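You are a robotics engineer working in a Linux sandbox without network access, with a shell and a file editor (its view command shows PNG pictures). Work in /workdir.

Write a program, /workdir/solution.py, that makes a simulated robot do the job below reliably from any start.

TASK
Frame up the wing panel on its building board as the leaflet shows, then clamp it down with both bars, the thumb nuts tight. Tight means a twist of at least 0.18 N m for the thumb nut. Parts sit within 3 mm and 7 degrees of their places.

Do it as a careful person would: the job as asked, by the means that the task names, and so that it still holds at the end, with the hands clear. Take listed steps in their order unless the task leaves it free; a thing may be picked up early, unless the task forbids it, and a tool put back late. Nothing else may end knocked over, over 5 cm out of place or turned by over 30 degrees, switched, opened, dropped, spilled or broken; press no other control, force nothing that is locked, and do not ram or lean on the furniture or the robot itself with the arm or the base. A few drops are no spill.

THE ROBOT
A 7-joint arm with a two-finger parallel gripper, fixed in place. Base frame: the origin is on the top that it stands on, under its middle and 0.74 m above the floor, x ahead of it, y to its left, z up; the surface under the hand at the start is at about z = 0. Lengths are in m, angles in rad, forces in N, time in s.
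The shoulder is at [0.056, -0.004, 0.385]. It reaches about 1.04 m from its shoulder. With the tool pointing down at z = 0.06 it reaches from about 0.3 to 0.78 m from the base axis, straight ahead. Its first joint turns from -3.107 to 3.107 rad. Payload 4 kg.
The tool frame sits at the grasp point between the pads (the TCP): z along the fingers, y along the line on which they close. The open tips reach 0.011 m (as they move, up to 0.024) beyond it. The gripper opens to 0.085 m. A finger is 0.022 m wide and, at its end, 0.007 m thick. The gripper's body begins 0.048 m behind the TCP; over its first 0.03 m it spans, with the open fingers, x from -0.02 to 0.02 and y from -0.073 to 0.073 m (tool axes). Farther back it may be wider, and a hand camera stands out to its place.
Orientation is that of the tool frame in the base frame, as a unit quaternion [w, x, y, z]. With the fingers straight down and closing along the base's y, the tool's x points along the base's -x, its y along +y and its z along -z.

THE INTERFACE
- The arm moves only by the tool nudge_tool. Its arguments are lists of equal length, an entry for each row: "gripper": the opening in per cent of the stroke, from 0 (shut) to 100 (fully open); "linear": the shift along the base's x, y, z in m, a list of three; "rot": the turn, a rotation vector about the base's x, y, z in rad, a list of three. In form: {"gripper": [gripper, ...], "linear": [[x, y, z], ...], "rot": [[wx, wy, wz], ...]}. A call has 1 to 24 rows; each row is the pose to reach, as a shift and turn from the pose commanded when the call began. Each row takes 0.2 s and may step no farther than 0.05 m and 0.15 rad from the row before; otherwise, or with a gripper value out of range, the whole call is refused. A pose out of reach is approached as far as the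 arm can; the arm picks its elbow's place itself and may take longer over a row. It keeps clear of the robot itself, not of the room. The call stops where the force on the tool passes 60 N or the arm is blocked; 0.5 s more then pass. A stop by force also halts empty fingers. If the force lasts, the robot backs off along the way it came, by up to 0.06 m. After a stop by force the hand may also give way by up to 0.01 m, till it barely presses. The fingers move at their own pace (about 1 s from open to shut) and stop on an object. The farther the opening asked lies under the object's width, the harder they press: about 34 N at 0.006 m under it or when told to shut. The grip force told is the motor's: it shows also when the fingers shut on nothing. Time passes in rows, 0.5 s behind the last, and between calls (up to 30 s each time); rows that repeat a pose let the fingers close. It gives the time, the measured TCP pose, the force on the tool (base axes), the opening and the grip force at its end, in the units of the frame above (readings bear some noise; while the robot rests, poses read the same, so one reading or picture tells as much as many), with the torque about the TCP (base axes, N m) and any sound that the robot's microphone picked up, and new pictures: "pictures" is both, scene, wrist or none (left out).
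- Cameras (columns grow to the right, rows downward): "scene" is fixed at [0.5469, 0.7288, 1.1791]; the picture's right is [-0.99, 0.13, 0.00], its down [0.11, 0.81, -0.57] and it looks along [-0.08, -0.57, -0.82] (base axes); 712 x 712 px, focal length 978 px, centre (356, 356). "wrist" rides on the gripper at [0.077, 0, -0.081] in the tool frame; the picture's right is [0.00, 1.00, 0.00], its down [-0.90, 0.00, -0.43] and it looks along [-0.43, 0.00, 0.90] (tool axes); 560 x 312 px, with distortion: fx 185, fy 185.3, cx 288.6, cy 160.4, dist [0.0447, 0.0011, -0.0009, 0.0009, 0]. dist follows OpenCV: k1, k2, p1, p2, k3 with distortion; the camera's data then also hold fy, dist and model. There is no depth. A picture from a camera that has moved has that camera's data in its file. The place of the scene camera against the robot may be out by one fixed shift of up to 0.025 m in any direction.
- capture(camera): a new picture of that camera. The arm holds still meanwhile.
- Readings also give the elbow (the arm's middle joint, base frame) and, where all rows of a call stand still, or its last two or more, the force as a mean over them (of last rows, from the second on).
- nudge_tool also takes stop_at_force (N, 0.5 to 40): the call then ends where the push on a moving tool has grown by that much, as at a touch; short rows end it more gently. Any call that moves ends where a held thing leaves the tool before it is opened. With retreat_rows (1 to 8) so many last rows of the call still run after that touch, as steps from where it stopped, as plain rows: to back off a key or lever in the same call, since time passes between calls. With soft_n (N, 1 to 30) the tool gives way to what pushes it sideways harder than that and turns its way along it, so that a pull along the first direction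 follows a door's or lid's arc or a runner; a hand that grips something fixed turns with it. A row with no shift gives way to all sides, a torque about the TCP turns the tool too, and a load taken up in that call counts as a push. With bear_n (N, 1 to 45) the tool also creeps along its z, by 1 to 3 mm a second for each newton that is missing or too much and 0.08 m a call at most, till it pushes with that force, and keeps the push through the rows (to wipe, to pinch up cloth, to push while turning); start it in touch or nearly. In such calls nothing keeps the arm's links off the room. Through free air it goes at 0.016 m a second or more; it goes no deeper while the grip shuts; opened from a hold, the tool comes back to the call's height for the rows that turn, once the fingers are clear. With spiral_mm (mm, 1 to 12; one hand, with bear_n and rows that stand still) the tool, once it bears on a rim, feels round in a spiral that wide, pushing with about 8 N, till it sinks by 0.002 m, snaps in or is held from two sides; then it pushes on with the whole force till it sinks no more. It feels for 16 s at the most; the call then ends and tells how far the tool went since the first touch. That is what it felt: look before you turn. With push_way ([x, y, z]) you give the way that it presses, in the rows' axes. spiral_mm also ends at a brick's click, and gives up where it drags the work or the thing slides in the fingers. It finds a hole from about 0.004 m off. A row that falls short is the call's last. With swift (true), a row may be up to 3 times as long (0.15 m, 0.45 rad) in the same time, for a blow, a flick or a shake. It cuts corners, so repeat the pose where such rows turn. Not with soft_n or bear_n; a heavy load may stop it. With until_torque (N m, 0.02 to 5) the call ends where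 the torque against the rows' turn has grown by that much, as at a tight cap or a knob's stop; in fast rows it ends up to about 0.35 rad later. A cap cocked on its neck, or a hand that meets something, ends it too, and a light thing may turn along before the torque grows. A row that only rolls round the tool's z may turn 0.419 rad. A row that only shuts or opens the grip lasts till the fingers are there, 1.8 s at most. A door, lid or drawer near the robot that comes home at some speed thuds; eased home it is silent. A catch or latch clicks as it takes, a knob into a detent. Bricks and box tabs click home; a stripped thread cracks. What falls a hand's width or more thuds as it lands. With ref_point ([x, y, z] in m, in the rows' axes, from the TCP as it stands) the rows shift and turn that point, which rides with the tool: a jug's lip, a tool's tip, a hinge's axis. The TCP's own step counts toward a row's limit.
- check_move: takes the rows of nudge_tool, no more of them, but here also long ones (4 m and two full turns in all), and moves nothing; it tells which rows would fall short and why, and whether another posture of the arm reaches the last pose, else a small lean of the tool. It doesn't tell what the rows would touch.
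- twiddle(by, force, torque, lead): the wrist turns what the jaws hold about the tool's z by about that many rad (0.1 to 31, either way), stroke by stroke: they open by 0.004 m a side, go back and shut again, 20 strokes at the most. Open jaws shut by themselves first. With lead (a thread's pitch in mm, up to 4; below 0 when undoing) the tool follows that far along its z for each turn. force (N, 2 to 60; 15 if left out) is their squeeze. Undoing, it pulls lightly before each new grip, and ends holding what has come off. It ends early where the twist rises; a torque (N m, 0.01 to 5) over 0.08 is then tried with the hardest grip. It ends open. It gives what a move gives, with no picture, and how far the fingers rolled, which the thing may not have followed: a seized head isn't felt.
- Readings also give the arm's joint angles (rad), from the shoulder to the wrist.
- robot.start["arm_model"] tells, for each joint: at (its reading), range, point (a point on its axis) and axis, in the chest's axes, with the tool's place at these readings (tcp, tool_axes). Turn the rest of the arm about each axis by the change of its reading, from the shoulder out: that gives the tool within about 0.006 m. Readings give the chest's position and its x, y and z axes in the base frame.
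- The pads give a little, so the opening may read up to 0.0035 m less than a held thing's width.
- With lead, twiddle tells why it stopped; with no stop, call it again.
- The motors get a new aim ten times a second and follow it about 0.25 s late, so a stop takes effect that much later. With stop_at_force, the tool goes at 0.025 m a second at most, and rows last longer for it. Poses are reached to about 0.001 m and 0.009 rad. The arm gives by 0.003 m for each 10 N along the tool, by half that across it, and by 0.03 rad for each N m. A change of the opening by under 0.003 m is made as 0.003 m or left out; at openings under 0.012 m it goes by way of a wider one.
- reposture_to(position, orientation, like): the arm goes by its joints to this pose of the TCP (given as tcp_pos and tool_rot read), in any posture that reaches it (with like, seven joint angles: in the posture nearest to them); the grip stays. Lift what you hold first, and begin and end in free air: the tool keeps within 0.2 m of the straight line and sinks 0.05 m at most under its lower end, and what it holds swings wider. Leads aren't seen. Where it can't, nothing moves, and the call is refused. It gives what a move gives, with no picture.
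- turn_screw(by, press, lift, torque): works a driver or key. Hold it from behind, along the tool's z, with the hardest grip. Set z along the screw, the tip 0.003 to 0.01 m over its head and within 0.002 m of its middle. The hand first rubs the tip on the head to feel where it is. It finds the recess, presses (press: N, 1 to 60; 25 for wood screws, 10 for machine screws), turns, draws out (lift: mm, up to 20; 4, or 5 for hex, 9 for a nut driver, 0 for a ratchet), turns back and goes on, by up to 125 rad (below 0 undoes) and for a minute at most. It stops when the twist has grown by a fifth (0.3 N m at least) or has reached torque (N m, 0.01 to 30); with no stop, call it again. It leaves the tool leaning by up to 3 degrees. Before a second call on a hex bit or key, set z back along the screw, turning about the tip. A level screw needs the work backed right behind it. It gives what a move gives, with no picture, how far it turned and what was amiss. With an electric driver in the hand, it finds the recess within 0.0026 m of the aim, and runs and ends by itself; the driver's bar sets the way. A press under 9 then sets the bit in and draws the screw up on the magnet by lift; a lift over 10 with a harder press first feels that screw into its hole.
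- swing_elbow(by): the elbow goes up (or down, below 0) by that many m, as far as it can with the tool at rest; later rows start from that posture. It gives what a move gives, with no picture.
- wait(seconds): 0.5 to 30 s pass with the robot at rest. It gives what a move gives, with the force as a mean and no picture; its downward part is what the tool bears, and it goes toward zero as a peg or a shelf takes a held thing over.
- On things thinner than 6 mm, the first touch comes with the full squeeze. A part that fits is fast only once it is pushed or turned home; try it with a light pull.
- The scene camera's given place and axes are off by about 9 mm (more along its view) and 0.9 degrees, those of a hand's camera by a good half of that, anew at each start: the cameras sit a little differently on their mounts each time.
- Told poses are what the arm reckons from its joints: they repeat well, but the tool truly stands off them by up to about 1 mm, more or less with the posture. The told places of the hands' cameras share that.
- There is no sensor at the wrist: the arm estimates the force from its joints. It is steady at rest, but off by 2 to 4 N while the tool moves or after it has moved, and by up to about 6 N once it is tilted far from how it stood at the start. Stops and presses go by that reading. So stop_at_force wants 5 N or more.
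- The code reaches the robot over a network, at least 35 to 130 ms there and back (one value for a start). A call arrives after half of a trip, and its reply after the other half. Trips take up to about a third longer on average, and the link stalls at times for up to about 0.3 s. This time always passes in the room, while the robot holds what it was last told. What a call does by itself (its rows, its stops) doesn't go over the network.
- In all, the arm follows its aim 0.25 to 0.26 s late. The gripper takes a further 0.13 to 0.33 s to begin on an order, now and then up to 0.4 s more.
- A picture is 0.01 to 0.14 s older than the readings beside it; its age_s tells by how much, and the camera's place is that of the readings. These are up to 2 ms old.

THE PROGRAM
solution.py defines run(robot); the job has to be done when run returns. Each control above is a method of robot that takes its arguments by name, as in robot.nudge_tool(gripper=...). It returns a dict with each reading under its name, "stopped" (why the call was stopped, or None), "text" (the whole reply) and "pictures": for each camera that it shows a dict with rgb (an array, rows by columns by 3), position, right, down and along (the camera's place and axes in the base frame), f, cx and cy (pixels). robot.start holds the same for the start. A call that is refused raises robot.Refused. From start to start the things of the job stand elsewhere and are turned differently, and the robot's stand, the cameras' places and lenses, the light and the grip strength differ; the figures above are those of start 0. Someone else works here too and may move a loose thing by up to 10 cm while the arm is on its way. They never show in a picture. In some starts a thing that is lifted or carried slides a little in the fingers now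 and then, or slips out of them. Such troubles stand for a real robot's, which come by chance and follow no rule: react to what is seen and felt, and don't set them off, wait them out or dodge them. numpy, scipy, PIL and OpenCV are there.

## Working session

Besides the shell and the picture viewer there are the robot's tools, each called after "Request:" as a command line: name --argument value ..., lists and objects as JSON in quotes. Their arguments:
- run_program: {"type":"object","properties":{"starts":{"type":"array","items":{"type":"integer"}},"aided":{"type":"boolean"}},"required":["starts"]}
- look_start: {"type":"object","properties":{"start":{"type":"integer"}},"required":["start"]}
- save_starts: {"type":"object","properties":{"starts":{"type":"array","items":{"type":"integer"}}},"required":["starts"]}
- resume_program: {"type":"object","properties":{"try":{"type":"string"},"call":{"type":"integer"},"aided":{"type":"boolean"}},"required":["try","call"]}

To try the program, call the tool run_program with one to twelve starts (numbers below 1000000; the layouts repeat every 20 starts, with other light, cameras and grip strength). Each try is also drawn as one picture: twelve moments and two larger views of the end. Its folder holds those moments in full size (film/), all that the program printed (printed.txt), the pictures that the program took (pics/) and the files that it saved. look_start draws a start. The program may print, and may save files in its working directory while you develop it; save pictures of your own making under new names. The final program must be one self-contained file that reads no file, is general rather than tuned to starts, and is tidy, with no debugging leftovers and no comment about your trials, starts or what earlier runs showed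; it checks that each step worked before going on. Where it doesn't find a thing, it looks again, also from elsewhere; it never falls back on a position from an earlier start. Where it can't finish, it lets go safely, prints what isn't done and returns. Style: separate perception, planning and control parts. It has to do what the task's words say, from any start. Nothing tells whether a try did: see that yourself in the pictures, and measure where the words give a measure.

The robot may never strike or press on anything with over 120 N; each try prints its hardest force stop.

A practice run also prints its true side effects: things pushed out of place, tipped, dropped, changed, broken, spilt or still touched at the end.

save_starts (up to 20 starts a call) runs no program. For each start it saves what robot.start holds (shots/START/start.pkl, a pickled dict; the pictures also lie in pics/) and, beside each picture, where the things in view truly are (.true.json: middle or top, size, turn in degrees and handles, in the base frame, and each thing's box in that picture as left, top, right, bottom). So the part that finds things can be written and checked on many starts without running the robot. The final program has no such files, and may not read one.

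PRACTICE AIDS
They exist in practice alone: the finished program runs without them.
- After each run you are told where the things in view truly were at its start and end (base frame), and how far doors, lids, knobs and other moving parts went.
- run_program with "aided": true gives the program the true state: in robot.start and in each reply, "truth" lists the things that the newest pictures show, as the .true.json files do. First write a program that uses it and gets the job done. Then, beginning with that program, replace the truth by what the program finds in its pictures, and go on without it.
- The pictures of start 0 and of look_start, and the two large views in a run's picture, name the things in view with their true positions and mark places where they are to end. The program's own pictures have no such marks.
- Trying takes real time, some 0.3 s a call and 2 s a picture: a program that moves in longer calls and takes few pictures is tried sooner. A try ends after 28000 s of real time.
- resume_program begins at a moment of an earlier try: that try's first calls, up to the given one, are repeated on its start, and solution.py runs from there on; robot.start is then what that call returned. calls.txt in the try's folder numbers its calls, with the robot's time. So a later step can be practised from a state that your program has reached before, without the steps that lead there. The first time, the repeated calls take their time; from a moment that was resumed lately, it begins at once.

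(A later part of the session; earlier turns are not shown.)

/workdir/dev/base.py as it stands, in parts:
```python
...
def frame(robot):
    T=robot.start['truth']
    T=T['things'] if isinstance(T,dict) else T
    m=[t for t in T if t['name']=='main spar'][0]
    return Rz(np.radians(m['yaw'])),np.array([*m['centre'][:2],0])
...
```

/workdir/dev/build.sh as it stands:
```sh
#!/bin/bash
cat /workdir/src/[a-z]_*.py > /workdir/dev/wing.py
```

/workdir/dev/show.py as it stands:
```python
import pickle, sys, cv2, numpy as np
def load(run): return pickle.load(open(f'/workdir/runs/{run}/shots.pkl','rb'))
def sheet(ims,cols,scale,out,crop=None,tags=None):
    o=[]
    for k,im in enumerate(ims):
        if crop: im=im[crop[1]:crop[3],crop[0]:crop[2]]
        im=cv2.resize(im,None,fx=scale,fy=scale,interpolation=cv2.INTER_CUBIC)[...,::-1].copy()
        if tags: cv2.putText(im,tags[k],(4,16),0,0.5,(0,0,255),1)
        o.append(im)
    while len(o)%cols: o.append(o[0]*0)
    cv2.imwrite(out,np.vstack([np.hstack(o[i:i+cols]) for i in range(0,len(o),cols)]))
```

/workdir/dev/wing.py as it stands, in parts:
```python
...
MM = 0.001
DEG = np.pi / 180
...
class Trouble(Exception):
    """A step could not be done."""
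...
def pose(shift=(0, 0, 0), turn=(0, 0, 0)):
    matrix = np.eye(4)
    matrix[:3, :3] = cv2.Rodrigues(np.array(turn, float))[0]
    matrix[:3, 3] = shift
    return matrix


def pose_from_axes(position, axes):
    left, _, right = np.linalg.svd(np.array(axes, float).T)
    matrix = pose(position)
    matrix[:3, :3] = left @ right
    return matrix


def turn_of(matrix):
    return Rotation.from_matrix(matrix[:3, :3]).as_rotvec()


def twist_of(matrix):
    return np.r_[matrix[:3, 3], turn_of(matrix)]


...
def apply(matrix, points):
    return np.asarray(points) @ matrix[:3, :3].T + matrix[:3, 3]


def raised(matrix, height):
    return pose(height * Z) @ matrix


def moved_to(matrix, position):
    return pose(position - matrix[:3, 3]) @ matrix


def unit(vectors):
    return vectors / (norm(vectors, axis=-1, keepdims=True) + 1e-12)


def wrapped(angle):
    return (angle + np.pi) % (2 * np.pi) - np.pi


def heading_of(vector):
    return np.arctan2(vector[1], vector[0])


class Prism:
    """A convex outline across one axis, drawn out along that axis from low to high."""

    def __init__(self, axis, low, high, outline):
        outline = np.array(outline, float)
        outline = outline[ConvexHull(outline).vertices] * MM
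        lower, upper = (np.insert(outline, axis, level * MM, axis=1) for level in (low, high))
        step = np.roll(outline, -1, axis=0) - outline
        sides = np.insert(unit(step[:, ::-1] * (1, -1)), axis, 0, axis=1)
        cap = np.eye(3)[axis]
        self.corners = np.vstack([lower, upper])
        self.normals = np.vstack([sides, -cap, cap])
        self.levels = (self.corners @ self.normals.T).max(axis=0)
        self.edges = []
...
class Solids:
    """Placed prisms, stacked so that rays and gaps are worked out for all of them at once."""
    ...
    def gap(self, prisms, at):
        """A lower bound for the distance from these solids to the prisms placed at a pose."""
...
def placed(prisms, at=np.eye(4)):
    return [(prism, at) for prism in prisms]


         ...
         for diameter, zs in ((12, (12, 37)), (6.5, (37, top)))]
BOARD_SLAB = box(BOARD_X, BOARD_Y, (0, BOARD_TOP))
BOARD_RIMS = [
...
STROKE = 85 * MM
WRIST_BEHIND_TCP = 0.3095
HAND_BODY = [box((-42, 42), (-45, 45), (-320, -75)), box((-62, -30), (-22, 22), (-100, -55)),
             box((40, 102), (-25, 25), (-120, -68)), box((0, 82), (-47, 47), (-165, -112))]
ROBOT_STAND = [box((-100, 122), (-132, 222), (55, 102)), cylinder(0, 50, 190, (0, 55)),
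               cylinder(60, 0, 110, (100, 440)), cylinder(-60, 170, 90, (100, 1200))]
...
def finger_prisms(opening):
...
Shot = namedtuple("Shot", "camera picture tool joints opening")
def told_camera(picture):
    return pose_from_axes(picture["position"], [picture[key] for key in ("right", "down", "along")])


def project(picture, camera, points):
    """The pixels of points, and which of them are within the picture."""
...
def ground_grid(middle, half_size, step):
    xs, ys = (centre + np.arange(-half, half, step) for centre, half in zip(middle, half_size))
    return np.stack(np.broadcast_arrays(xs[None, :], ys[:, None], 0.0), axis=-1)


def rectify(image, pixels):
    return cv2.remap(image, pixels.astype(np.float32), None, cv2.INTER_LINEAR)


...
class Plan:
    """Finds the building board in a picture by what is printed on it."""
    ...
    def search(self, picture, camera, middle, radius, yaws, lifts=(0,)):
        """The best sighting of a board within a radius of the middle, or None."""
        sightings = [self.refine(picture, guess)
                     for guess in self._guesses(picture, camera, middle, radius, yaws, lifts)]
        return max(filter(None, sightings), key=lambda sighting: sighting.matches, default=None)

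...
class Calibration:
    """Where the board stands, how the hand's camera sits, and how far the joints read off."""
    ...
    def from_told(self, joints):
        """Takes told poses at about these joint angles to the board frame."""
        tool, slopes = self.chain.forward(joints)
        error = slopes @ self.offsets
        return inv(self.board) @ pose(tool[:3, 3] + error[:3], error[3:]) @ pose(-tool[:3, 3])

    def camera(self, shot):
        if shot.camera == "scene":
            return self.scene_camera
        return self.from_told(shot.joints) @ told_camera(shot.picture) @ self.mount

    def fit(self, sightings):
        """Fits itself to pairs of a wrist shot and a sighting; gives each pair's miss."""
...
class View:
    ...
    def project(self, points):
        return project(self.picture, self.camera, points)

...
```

View /workdir/v/a.png

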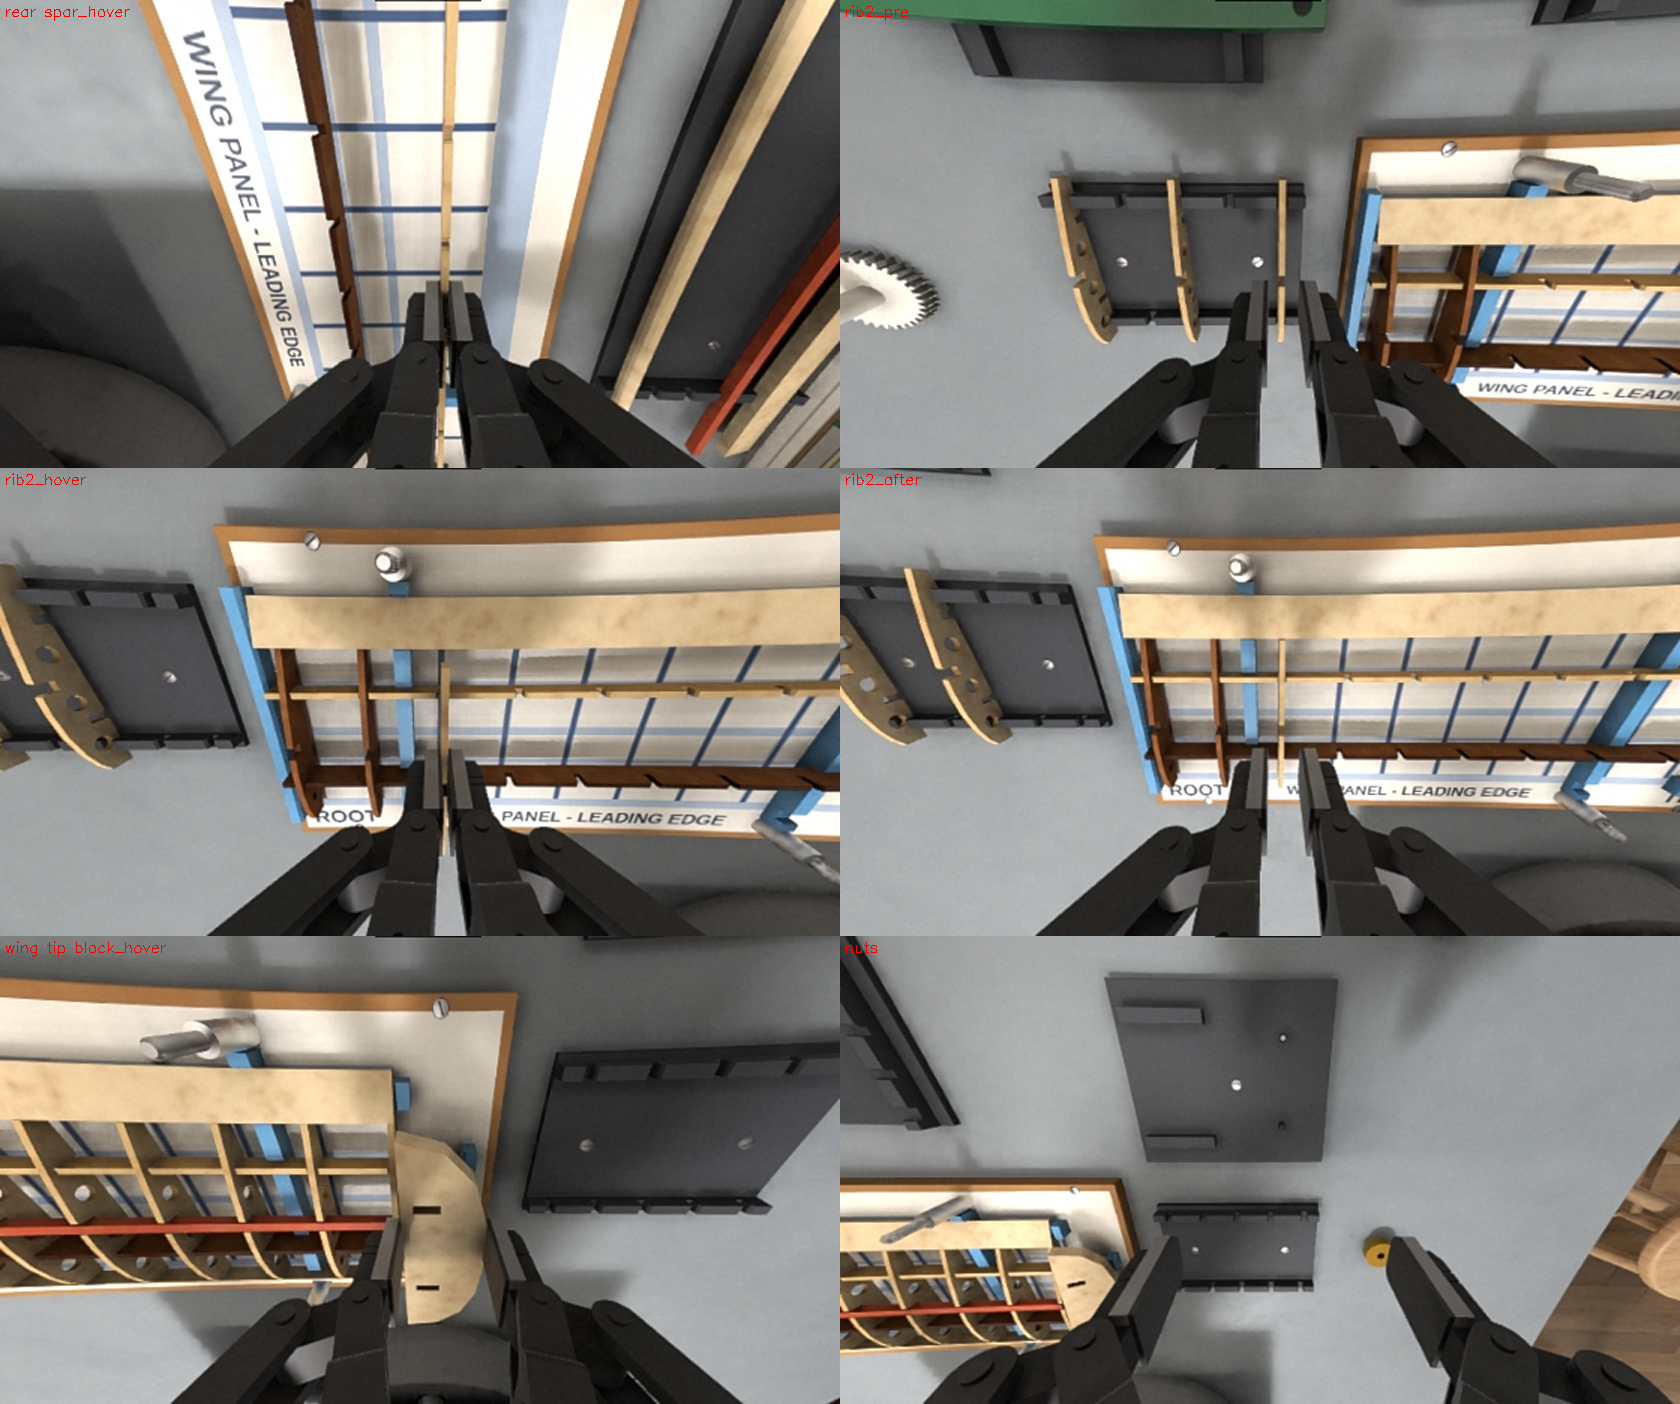

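```bash
cd /workdir/src; python - <<'E'
s=open('a_geometry.py').read()
s=s.replace('''def heading_of(vector):
    return np.arctan2(vector[1], vector[0])
''','''def heading_of(vector):
    return np.arctan2(vector[1], vector[0])


def direction(heading):
    return np.array([np.cos(heading), np.sin(heading), 0])


def tool_pose(position, heading, tilt=(0, 0, 0)):
    """The tool pointing down with its camera on the side of the heading, and then tilted."""
    return pose(position, tilt) @ pose(turn=heading * Z) @ pose(turn=np.pi * X)


def heading_and_tilt(tool):
    tilt = unit(np.cross(-Z, tool[:3, 2])) * np.arccos(np.clip(-tool[2, 2], -1, 1))
    return heading_of((pose(turn=-tilt) @ tool)[:3, 0]), tilt
''')
open('a_geometry.py','w').write(s)
s=open('b_kit.py').read()
s=s.replace('''WRIST_BEHIND_TCP = 0.3095
''','''WRIST = -0.3095 * Z
EYE = np.array([77, 0, -81]) * MM
''')
open('b_kit.py','w').write(s)
E
cat > d_planning.py <<'E'

# ======================================================================================
# Planning
# ======================================================================================

class Chain:
    """The arm's kinematics, in the base frame."""

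    def __init__(self, start):
        model, chest = start["arm_model"], np.array(start["chest position"])
        self.home = np.array(model["at"])
        self.points, self.axes = np.array(model["point"]) + chest, unit(np.array(model["axis"]))
        self.limits = np.array(model["range"])
        self.tool = pose_from_axes(model["tcp"] + chest, model["tool_axes"])
        self.shoulder = np.r_[self.points[0, :2], self.points[1, 2]]

    def forward(self, joints):
        """The tool's pose, and its motion for a turn of each joint."""
        link, points, axes = np.eye(4), [], []
        for point, axis, angle in zip(self.points, self.axes, joints - self.home):
            points.append(apply(link, point))
            axes.append(link[:3, :3] @ axis)
            link = link @ pose(point, axis * angle) @ pose(-point)
        tool = link @ self.tool
        return tool, np.vstack([np.cross(axes, tool[:3, 3] - points).T, np.transpose(axes)])

    def posture(self, goal):
        """Joint angles with the elbow up that bring the tool to a pose, or None."""
        bearing = heading_of(apply(goal, WRIST) - self.shoulder)
        roll = wrapped(heading_and_tilt(goal)[0] - bearing)
        joints = np.array([bearing, 0.8, 0, 1.8, 0, 0.6, roll])
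        for _ in range(80):
            tool, slopes = self.forward(joints)
            miss = np.r_[goal[:3, 3] - tool[:3, 3], turn_of(goal @ inv(tool))]
            if norm(miss) < 1e-3:
                return joints
            step = slopes.T @ np.linalg.solve(slopes @ slopes.T + 1e-4 * np.eye(6), miss)
            joints = np.clip(joints + step / max(1, norm(step) / 0.4), *(self.limits.T * 0.98))
        return None


class Workspace:
    """Which poses the hand can take over the table, and the ways between them."""

    SPAN = 0.256, 0.725
    ROLL = 2.6
    TRAVEL_HEIGHT = 0.115

    def __init__(self, chain, board):
        self.shoulder = apply(inv(board), chain.shoulder)
        self.fixtures = Solids(placed(ROBOT_STAND, inv(board)) + placed(LEAFLET_SPACE))

    def stretch(self, tool):
        """The wrist's distance and bearing from the shoulder, and the hand's roll on the arm."""
        wrist = apply(tool, WRIST) - self.shoulder
        bearing = heading_of(wrist)
        return norm(wrist), bearing, wrapped(heading_and_tilt(tool)[0] - bearing)

    def reaches(self, tool):
        span, _, roll = self.stretch(tool)
        return self.SPAN[0] < span < self.SPAN[1] and abs(roll) < self.ROLL

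    def is_clear(self, tool, opening, margin=10 * MM):
        return self.fixtures.gap(HAND_BODY + finger_prisms(opening), tool) > margin

    def viewpoint(self, eye, headings, tilt=np.zeros(3)):
        """A pose that puts the camera at a place, leaning no more than the arm's reach asks."""
        outward = np.cross(-Z, direction(heading_of(eye - self.shoulder)))
        for lean in sorted(np.arange(-40, 61, 5) * DEG, key=abs):
            for heading in headings:
                tool = tool_pose(eye, heading, tilt + lean * outward) @ pose(-EYE)
                if tool[2, 3] > 0.085 and self.reaches(tool) and self.is_clear(tool, STROKE):
                    return tool
        return None

    def sweep(self, start, goal):
        """Poses from start to goal: straight, unless that would fold or wind up the arm."""
        (span, bearing, roll), (end_span, end_bearing, end_roll) = map(self.stretch, (start, goal))
        (heading, tilt), (_, end_tilt) = map(heading_and_tilt, (start, goal))
        turn = end_roll - roll + wrapped(end_bearing - bearing)
        shift = goal[:3, 3] - start[:3, 3]
        count = int(max(norm(shift) / 0.036, (abs(turn) + norm(end_tilt - tilt)) / 0.1)) + 1
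        least_span = min(span, end_span, self.SPAN[0] + 0.01)
        poses = []
        for share in np.arange(1, count) / count:
            tool = tool_pose(start[:3, 3] + share * shift, heading + share * turn,
                             tilt + share * (end_tilt - tilt))
            wrist = apply(tool, WRIST) - self.shoulder
            missing = np.sqrt(max(least_span ** 2 - wrist[2] ** 2, 0)) - norm(wrist[:2])
            poses.append(pose(max(missing, 0) * direction(heading_of(wrist))) @ tool)
        return poses + [goal]

    def route(self, start, goal, opening):
        """Poses that lead up from the start, across and down to the goal."""
        for height in self.TRAVEL_HEIGHT + np.arange(0, 0.26, 0.05):
            ends = [raised(tool, max(height - tool[2, 3], 0)) for tool in (start, goal)]
            across = self.sweep(*ends)
            if all(self.is_clear(tool, opening, 3 * MM) for tool in across):
                return [ends[0], *across, goal]
        raise Trouble("there is no clear way for the hand")

E
cat > e_control.py <<'E'

# ======================================================================================
# Control
# ======================================================================================

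class Dropped(Trouble):
    """The held part has left the fingers."""


class Arm:
    """Moves the hand through poses in the board frame and takes pictures."""

    ROW_SHIFT, ROW_TURN, CALL_ROWS = 0.04, 0.11, 18

    def __init__(self, robot):
        self.robot, self.reading = robot, robot.start
        self.calibration = None
        self.aim, self.opening = self.told, STROKE

    @property
    def told(self):
        turn = Rotation.from_quat(np.roll(self.reading["tool_rot"], -1))
        return pose(self.reading["tcp_pos"], turn.as_rotvec())

    @property
    def joints(self):
        return np.array(self.reading["joint angles"])

    @property
    def tool(self):
        return self.calibration.from_told(self.joints) @ self.told

    @property
    def width(self):
        return self.reading["width"]

    @property
    def push(self):
        """The upward force on the tool."""
        return self.reading["force"][2]

    def _take(self, reading):
        self.reading = reading
        if reading["stopped"]:
            self.aim = self.told
            if "left the tool" in reading["stopped"]:
                raise Dropped("the part slipped out of the fingers")
        return not reading["stopped"]

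    def _nudge(self, aims, **guards):
        start, self.aim = self.aim, aims[-1]
        return self._take(self.robot.nudge_tool(
            gripper=[100 * self.opening / STROKE] * len(aims),
            linear=[(aim[:3, 3] - start[:3, 3]).tolist() for aim in aims],
            rot=[turn_of(aim @ inv(start)).tolist() for aim in aims], **guards))

    def follow(self, poses, step=ROW_SHIFT, settle=0, **guards):
        """Goes through the poses; gives False if one of the guards ended the move."""
        to_told = inv(self.calibration.from_told(self.joints))
        aims, last = [], self.aim
        for goal in (to_told @ tool for tool in poses):
            shift, turn = goal[:3, 3] - last[:3, 3], turn_of(goal @ inv(last))
            count = int(np.ceil(max(norm(shift) / step, norm(turn) / self.ROW_TURN) - 0.02))
            aims += [moved_to(pose(turn=share * turn) @ last, last[:3, 3] + share * shift)
                     for share in np.arange(1, count + 1) / count]
            last = aims[-1] if aims else last
        aims += [last] * settle
        for first in range(0, len(aims), self.CALL_ROWS):
            if not self._nudge(aims[first:first + self.CALL_ROWS], **guards):
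                if guards:
                    return False
                raise Trouble(f"the arm was stopped: {self.reading['stopped']}")
        return True

    def set_opening(self, opening):
        self.opening = min(opening, STROKE)
        self._nudge([self.aim] * 2)

    def shoot(self, camera="wrist"):
        picture = self.robot.capture(camera=camera)["pictures"][camera]
        return Shot(camera, picture, self.told, self.joints, self.width)

E
python - <<'E'
s=open('/workdir/src/b_kit.py').read()
s=s.replace('''BOARD_SLAB =''','''LEAFLET_SPACE = [Prism(0, -700, 290, [(283, 0), (385, 285), (500, 0), (500, 285)])]
BOARD_SLAB =''')
open('/workdir/src/b_kit.py','w').write(s)
E
cat > ../dev/m1.py <<'E'

import pickle, time
def run(robot):
    chain, plan, arm = Chain(robot.start), Plan(), Arm(robot)
    log=[]
    pic=robot.start["pictures"]["scene"]
    seen=plan.search(pic,told_camera(pic),(0.35,0),0.4,np.arange(0,360,4)*DEG)
    board=told_camera(pic)@inv(seen.camera)
    board=pose((*board[:2,3],0),heading_of(board[:3,0])*Z)
    cal=arm.calibration=Calibration(chain,board)
    space=Workspace(chain,board)
    sightings=[]
    def visit(tag,eye,headings,tilt=np.zeros(3),radius=0.03):
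        nonlocal space
        goal=space.viewpoint(np.array(eye),headings,tilt)
        if goal is None: print(tag,'no viewpoint'); return
        arm.follow(space.route(arm.tool,goal,STROKE),settle=1)
        miss=twist_of(inv(goal)@arm.tool)
        if norm(miss[:3])>0.002 or norm(miss[3:])>0.015: print(tag,'miss',miss.round(3),arm.joints)
        shot=arm.shoot(); log.append((tag,shot))
        seen=plan.search(shot.picture,cal.camera(shot),(0,0),radius,np.array([-4,0,4])*DEG,(-0.01,0,0.01))
        if seen is None:
            if tag=='cal': print(tag,'unseen')
            return
        sightings.append((shot,seen))
        if tag=='cal':
            cal.fit(sightings); space=Workspace(chain,cal.board)
    try:
        visit('cal',(0,0.07,0.33),np.array([90,45,135])*DEG,radius=0.08)
        for x,h,tilt in [(-0.1,180,0),(0.03,180,0),(0.03,180,-22),(0.03,180,22),(0.1,135,0),(0.1,90,0),(0,90,20),(-0.1,90,0),(-0.1,45,0),(-0.03,0,0),(-0.03,0,22),(0.1,0,0)]:
            d=direction(h*DEG)
            visit('cal',np.array([x,0.01,0.18])+(0.06+0.002*tilt)*d,[h*DEG],np.cross(Z,d)*tilt*DEG)
        for x,y in [(0.25,0.06),(0.4,0.06),(0.42,0.22),(0.38,0.34),(0.27,0.23),(0.13,0.23),(0,0.23),(-0.13,0.23),(-0.26,0.23),(-0.36,0.2),(-0.36,0.06),(-0.25,0.06)]:
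            h=heading_of(np.array([x,y,0])-space.shoulder)
            visit('survey',(x,y,0.2),h+np.array([0,30,-30,60,-60,90,-90])*DEG)
        print((cal.fit(sightings)*1000).round(1))
        log.append(('scene',arm.shoot('scene')))
    finally:
        pickle.dump((log,sightings and [(s,tuple(g)) for s,g in sightings] and None,cal.board),open('x.pkl','wb')) if False else None
        pickle.dump(dict(start={k:v for k,v in robot.start.items()},log=[(t,tuple(s)) for t,s in log],board=cal.board),open('survey.pkl','wb'))
E
cd ../dev; bash build.sh; cat wing.py m1.py > ../solution.py; python -c "import wing"
```

```text
(no output)
```

Request:
run_program --starts '[0,7]'

```text
start 0: the program ran to its end; ended at 86 s after 54 calls; force stops 0; side effects: none; picture: runs/012_start0/film.png
truly, at the start (base frame, m): leading edge strip middle [0.496, -0.086, 0.017], turned -135.0 degrees; main spar middle [0.501, -0.114, 0.02], turned -135.0 degrees; rear spar middle [0.517, -0.129, 0.018], turned -135.0 degrees; top stringer middle [0.544, -0.134, 0.016], turned -135.0 degrees; trailing edge strip middle [0.565, -0.155, 0.016], turned -135.0 degrees; root rib middle [0.627, 0.214, 0.018], turned -135.0 degrees; root rib middle [0.589, 0.176, 0.018], turned -135.0 degrees; wing rib middle [0.646, 0.233, 0.018], turned -135.0 degrees; wing rib middle [0.608, 0.195, 0.018], turned -135.0 degrees; wing rib middle [0.57, 0.157, 0.018], turned -135.0 degrees; wing rib middle [0.225, -0.188, 0.018], turned -135.0 degrees; wing rib middle [0.206, -0.207, 0.018], turned -135.0 degrees; wing rib middle [0.187, -0.226, 0.018], turned -135.0 degrees; wing rib middle [0.168, -0.246, 0.018], turned -135.0 degrees; wing rib middle [0.149, -0.265, 0.018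], turned -135.0 degrees; wing tip block middle [0.311, -0.3, 0.017], turned -135.0 degrees
truly, at the end (base frame, m): leading edge strip middle [0.496, -0.086, 0.017], turned -135.0 degrees; main spar middle [0.501, -0.114, 0.02], turned -135.0 degrees; rear spar middle [0.517, -0.129, 0.018], turned -135.0 degrees; top stringer middle [0.544, -0.134, 0.016], turned -135.0 degrees; trailing edge strip middle [0.565, -0.155, 0.016], turned -135.0 degrees; root rib middle [0.627, 0.214, 0.018], turned -135.0 degrees; root rib middle [0.589, 0.176, 0.018], turned -135.0 degrees; wing rib middle [0.646, 0.233, 0.018], turned -135.0 degrees; wing rib middle [0.608, 0.195, 0.018], turned -135.0 degrees; wing rib middle [0.57, 0.157, 0.018], turned -135.0 degrees; wing rib middle [0.225, -0.188, 0.018], turned -135.0 degrees; wing rib middle [0.206, -0.207, 0.018], turned -135.0 degrees; wing rib middle [0.187, -0.226, 0.018], turned -135.0 degrees; wing rib middle [0.168, -0.246, 0.018], turned -135.0 degrees; wing rib middle [0.149, -0.265, 0.018], turned -135.0 degrees; wing tip block middle [0.311, -0.3, 0.017], turned -135.0 degrees
[0.3 0.2 0.5 0.2 0.4 0.1 0.2 0.2 0.2 0.1 0.2 0.2 0.1 0.7 0.2 0.2 0.3 0.3
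 0.3 0.2 0.3]

start 7: the program ran to its end; ended at 88 s after 55 calls; force stops 0; side effects: none; picture: runs/012_start7/film.png
truly, at the start (base frame, m): leading edge strip middle [0.412, 0.19, 0.017], turned -90.0 degrees; main spar middle [0.435, 0.174, 0.02], turned -90.0 degrees; rear spar middle [0.457, 0.174, 0.018], turned -90.0 degrees; top stringer middle [0.479, 0.19, 0.016], turned -90.0 degrees; trailing edge strip middle [0.509, 0.19, 0.016], turned -90.0 degrees; root rib middle [0.292, 0.495, 0.018], turned -90.0 degrees; root rib middle [0.292, 0.441, 0.018], turned -90.0 degrees; wing rib middle [0.292, 0.522, 0.018], turned -90.0 degrees; wing rib middle [0.292, 0.468, 0.018], turned -90.0 degrees; wing rib middle [0.292, 0.414, 0.018], turned -90.0 degrees; wing rib middle [0.292, -0.074, 0.018], turned -90.0 degrees; wing rib middle [0.292, -0.101, 0.018], turned -90.0 degrees; wing rib middle [0.292, -0.128, 0.018], turned -90.0 degrees; wing rib middle [0.292, -0.155, 0.018], turned -90.0 degrees; wing rib middle [0.292, -0.182, 0.018], turned -90.0 degrees; wing tip block middle [0.431, -0.083, 0.017], turned -87.0 degrees
truly, at the end (base frame, m): leading edge strip middle [0.412, 0.19, 0.017], turned -90.0 degrees; main spar middle [0.435, 0.174, 0.02], turned -90.0 degrees; rear spar middle [0.457, 0.174, 0.018], turned -90.0 degrees; top stringer middle [0.479, 0.19, 0.016], turned -90.0 degrees; trailing edge strip middle [0.509, 0.19, 0.016], turned -90.0 degrees; root rib middle [0.292, 0.495, 0.018], turned -90.0 degrees; root rib middle [0.292, 0.441, 0.018], turned -90.0 degrees; wing rib middle [0.292, 0.522, 0.018], turned -90.0 degrees; wing rib middle [0.292, 0.468, 0.018], turned -90.0 degrees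; wing rib middle [0.292, 0.414, 0.018], turned -90.0 degrees; wing rib middle [0.292, -0.074, 0.018], turned -90.0 degrees; wing rib middle [0.292, -0.101, 0.018], turned -90.0 degrees; wing rib middle [0.292, -0.128, 0.018], turned -90.0 degrees; wing rib middle [0.292, -0.155, 0.018], turned -90.0 degrees; wing rib middle [0.292, -0.182, 0.018], turned -90.0 degrees; wing tip block middle [0.431, -0.083, 0.017], turned -87.0 degrees
[0.4 0.3 0.2 0.2 0.5 0.1 0.2 0.2 0.3 0.5 0.4 0.3 0.3 0.4 0.4 0.3 0.8 0.5
 0.8 0.8]
```

```bash
cd /workdir/dev; cat > sv.py <<'E'
import pickle,cv2,numpy as np
from wing import *
from show import sheet
np.set_printoptions(precision=3,suppress=True,linewidth=170)
def load(run):
    d=pickle.load(open(f'/workdir/runs/{run}/survey.pkl','rb')); d['log']=[(t,Shot(*s)) for t,s in d['log']]; return d
E
python - <<'E'
from sv import *
d=load('012_start0')
L=[(t,s) for t,s in d['log'] if s.camera=='wrist']
sheet([s.picture['rgb'] for t,s in L],4,0.85,'/workdir/v/a.png',tags=[t+str(i) for i,(t,s) in enumerate(L)])
for t,s in L: print(t,s.joints.round(2))
E
```

```text
cal [-0.42  0.26 -0.54  2.2   0.2   0.73 -1.05]
cal [-0.28  0.84 -0.62  2.01  0.91  0.59 -0.2 ]
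cal [-0.44  0.71 -0.44  2.36  1.18  0.3  -0.28]
cal [-0.93  0.87 -0.64  2.38  1.04  0.25  0.19]
cal [-0.28  0.81 -0.64  2.03  0.79  0.98 -0.13]
cal [-0.55  0.65 -0.33  2.44  0.91  0.26 -0.63]
cal [-0.4   0.63 -0.2   2.44  0.59  0.2  -1.13]
cal [-0.58  0.8  -0.58  1.98  0.28  0.75 -0.92]
cal [ 0.01  0.74 -0.27  2.04  0.47  0.42 -1.44]
cal [ 0.14  0.74 -0.1   2.01  0.17  0.4  -1.94]
cal [ 0.13  0.69  0.06  2.17 -0.15  0.29 -2.29]
cal [-0.64  0.68 -0.55  2.42 -0.08 -0.09 -2.03]
cal [-0.23  0.64  0.    2.44 -0.09  0.06 -2.03]
survey [-1.66  0.72 -0.71  2.35  1.17  0.48  0.66]
survey [-1.72  0.59 -0.3   2.44  0.9   0.21 -0.24]
survey [-1.49  0.74 -0.42  1.99  0.56  0.53 -0.52]
survey [-1.34  0.88 -0.48  1.64  0.55  0.76 -0.45]
survey [-1.2   0.71 -0.45  2.09  0.65  0.48 -0.62]
survey [-0.92  0.73 -0.5   2.06  0.71  0.52 -0.67]
survey [-0.69  0.8  -0.56  1.91  0.7   0.64 -0.63]
survey [-0.49  0.92 -0.63  1.65  0.7   0.81 -0.57]
survey [-0.28  1.07 -0.67  1.28  0.7   1.02 -0.46]
survey [-0.09  1.18 -0.68  0.99  0.68  1.17 -0.35]
survey [-0.01  1.06 -0.71  1.34  0.74  1.   -0.5 ]
survey [-0.16  0.91 -0.69  1.74  0.79  0.8  -0.66]
```

View /workdir/v/a.png

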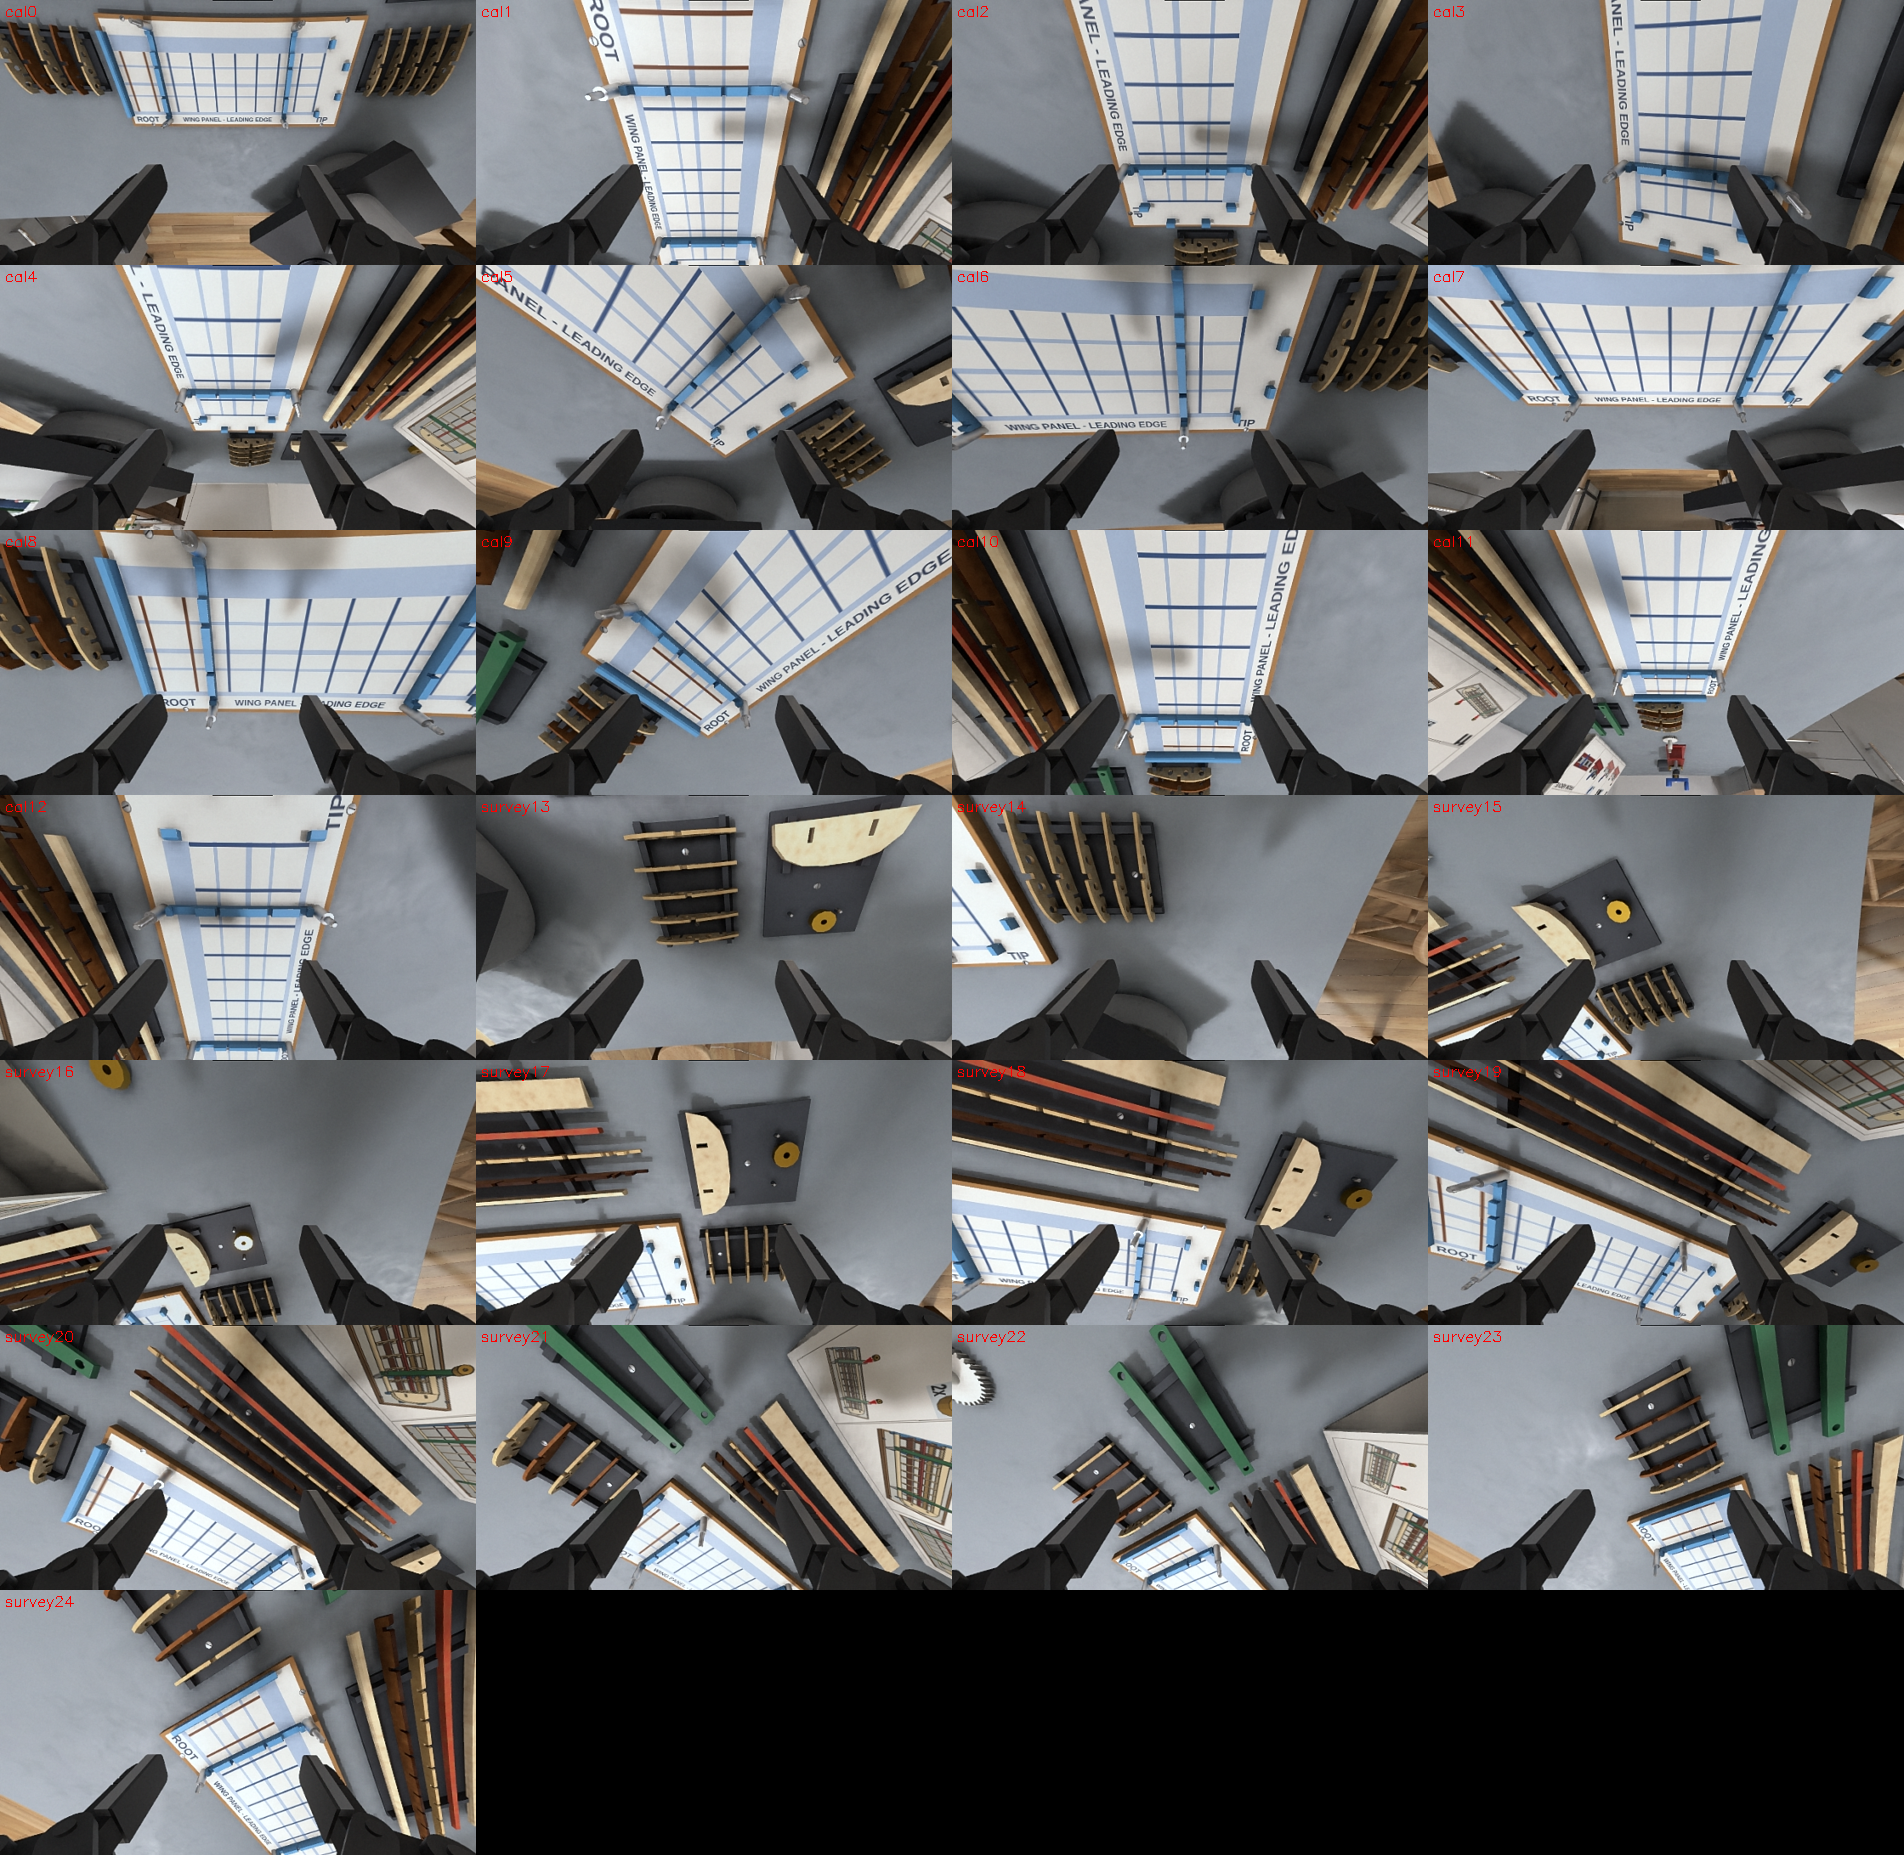

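```bash
cd /workdir/dev; cat > t10.py <<'E'
import pickle,cal
from sv import *
P=Plan(); ims=[]; cams={}
for i in range(20):
    s=pickle.load(open(f'/workdir/shots/{i}/start.pkl','rb')); pic=s['pictures']['scene']
    g=P.search(pic,told_camera(pic),(0.35,0),0.4,np.arange(0,360,4)*DEG); cams[i]=g.camera
    grid=ground_grid((0.33,0.2),(0.3,0.38),0.0016)[::-1]+0.01*Z
    px,_=project(pic,g.camera,grid); im=rectify(pic['rgb'],px).copy()
    im=np.clip(im*(200/np.percentile(im,97)),0,255).astype(np.uint8)
    for x in np.arange(0.1,0.61,0.1):
        for y in np.arange(-0.1,0.51,0.1): cv2.circle(im,(int((x-0.03)/0.0016),int((0.58-y)/0.0016)),1,(255,0,255),-1)
    ims.append(im)
pickle.dump(cams,open('scenecams.pkl','wb'))
sheet(ims,5,1,'/workdir/v/a.png',tags=[str(i) for i in range(20)])
E
python t10.py
```

```text
(no output)
```

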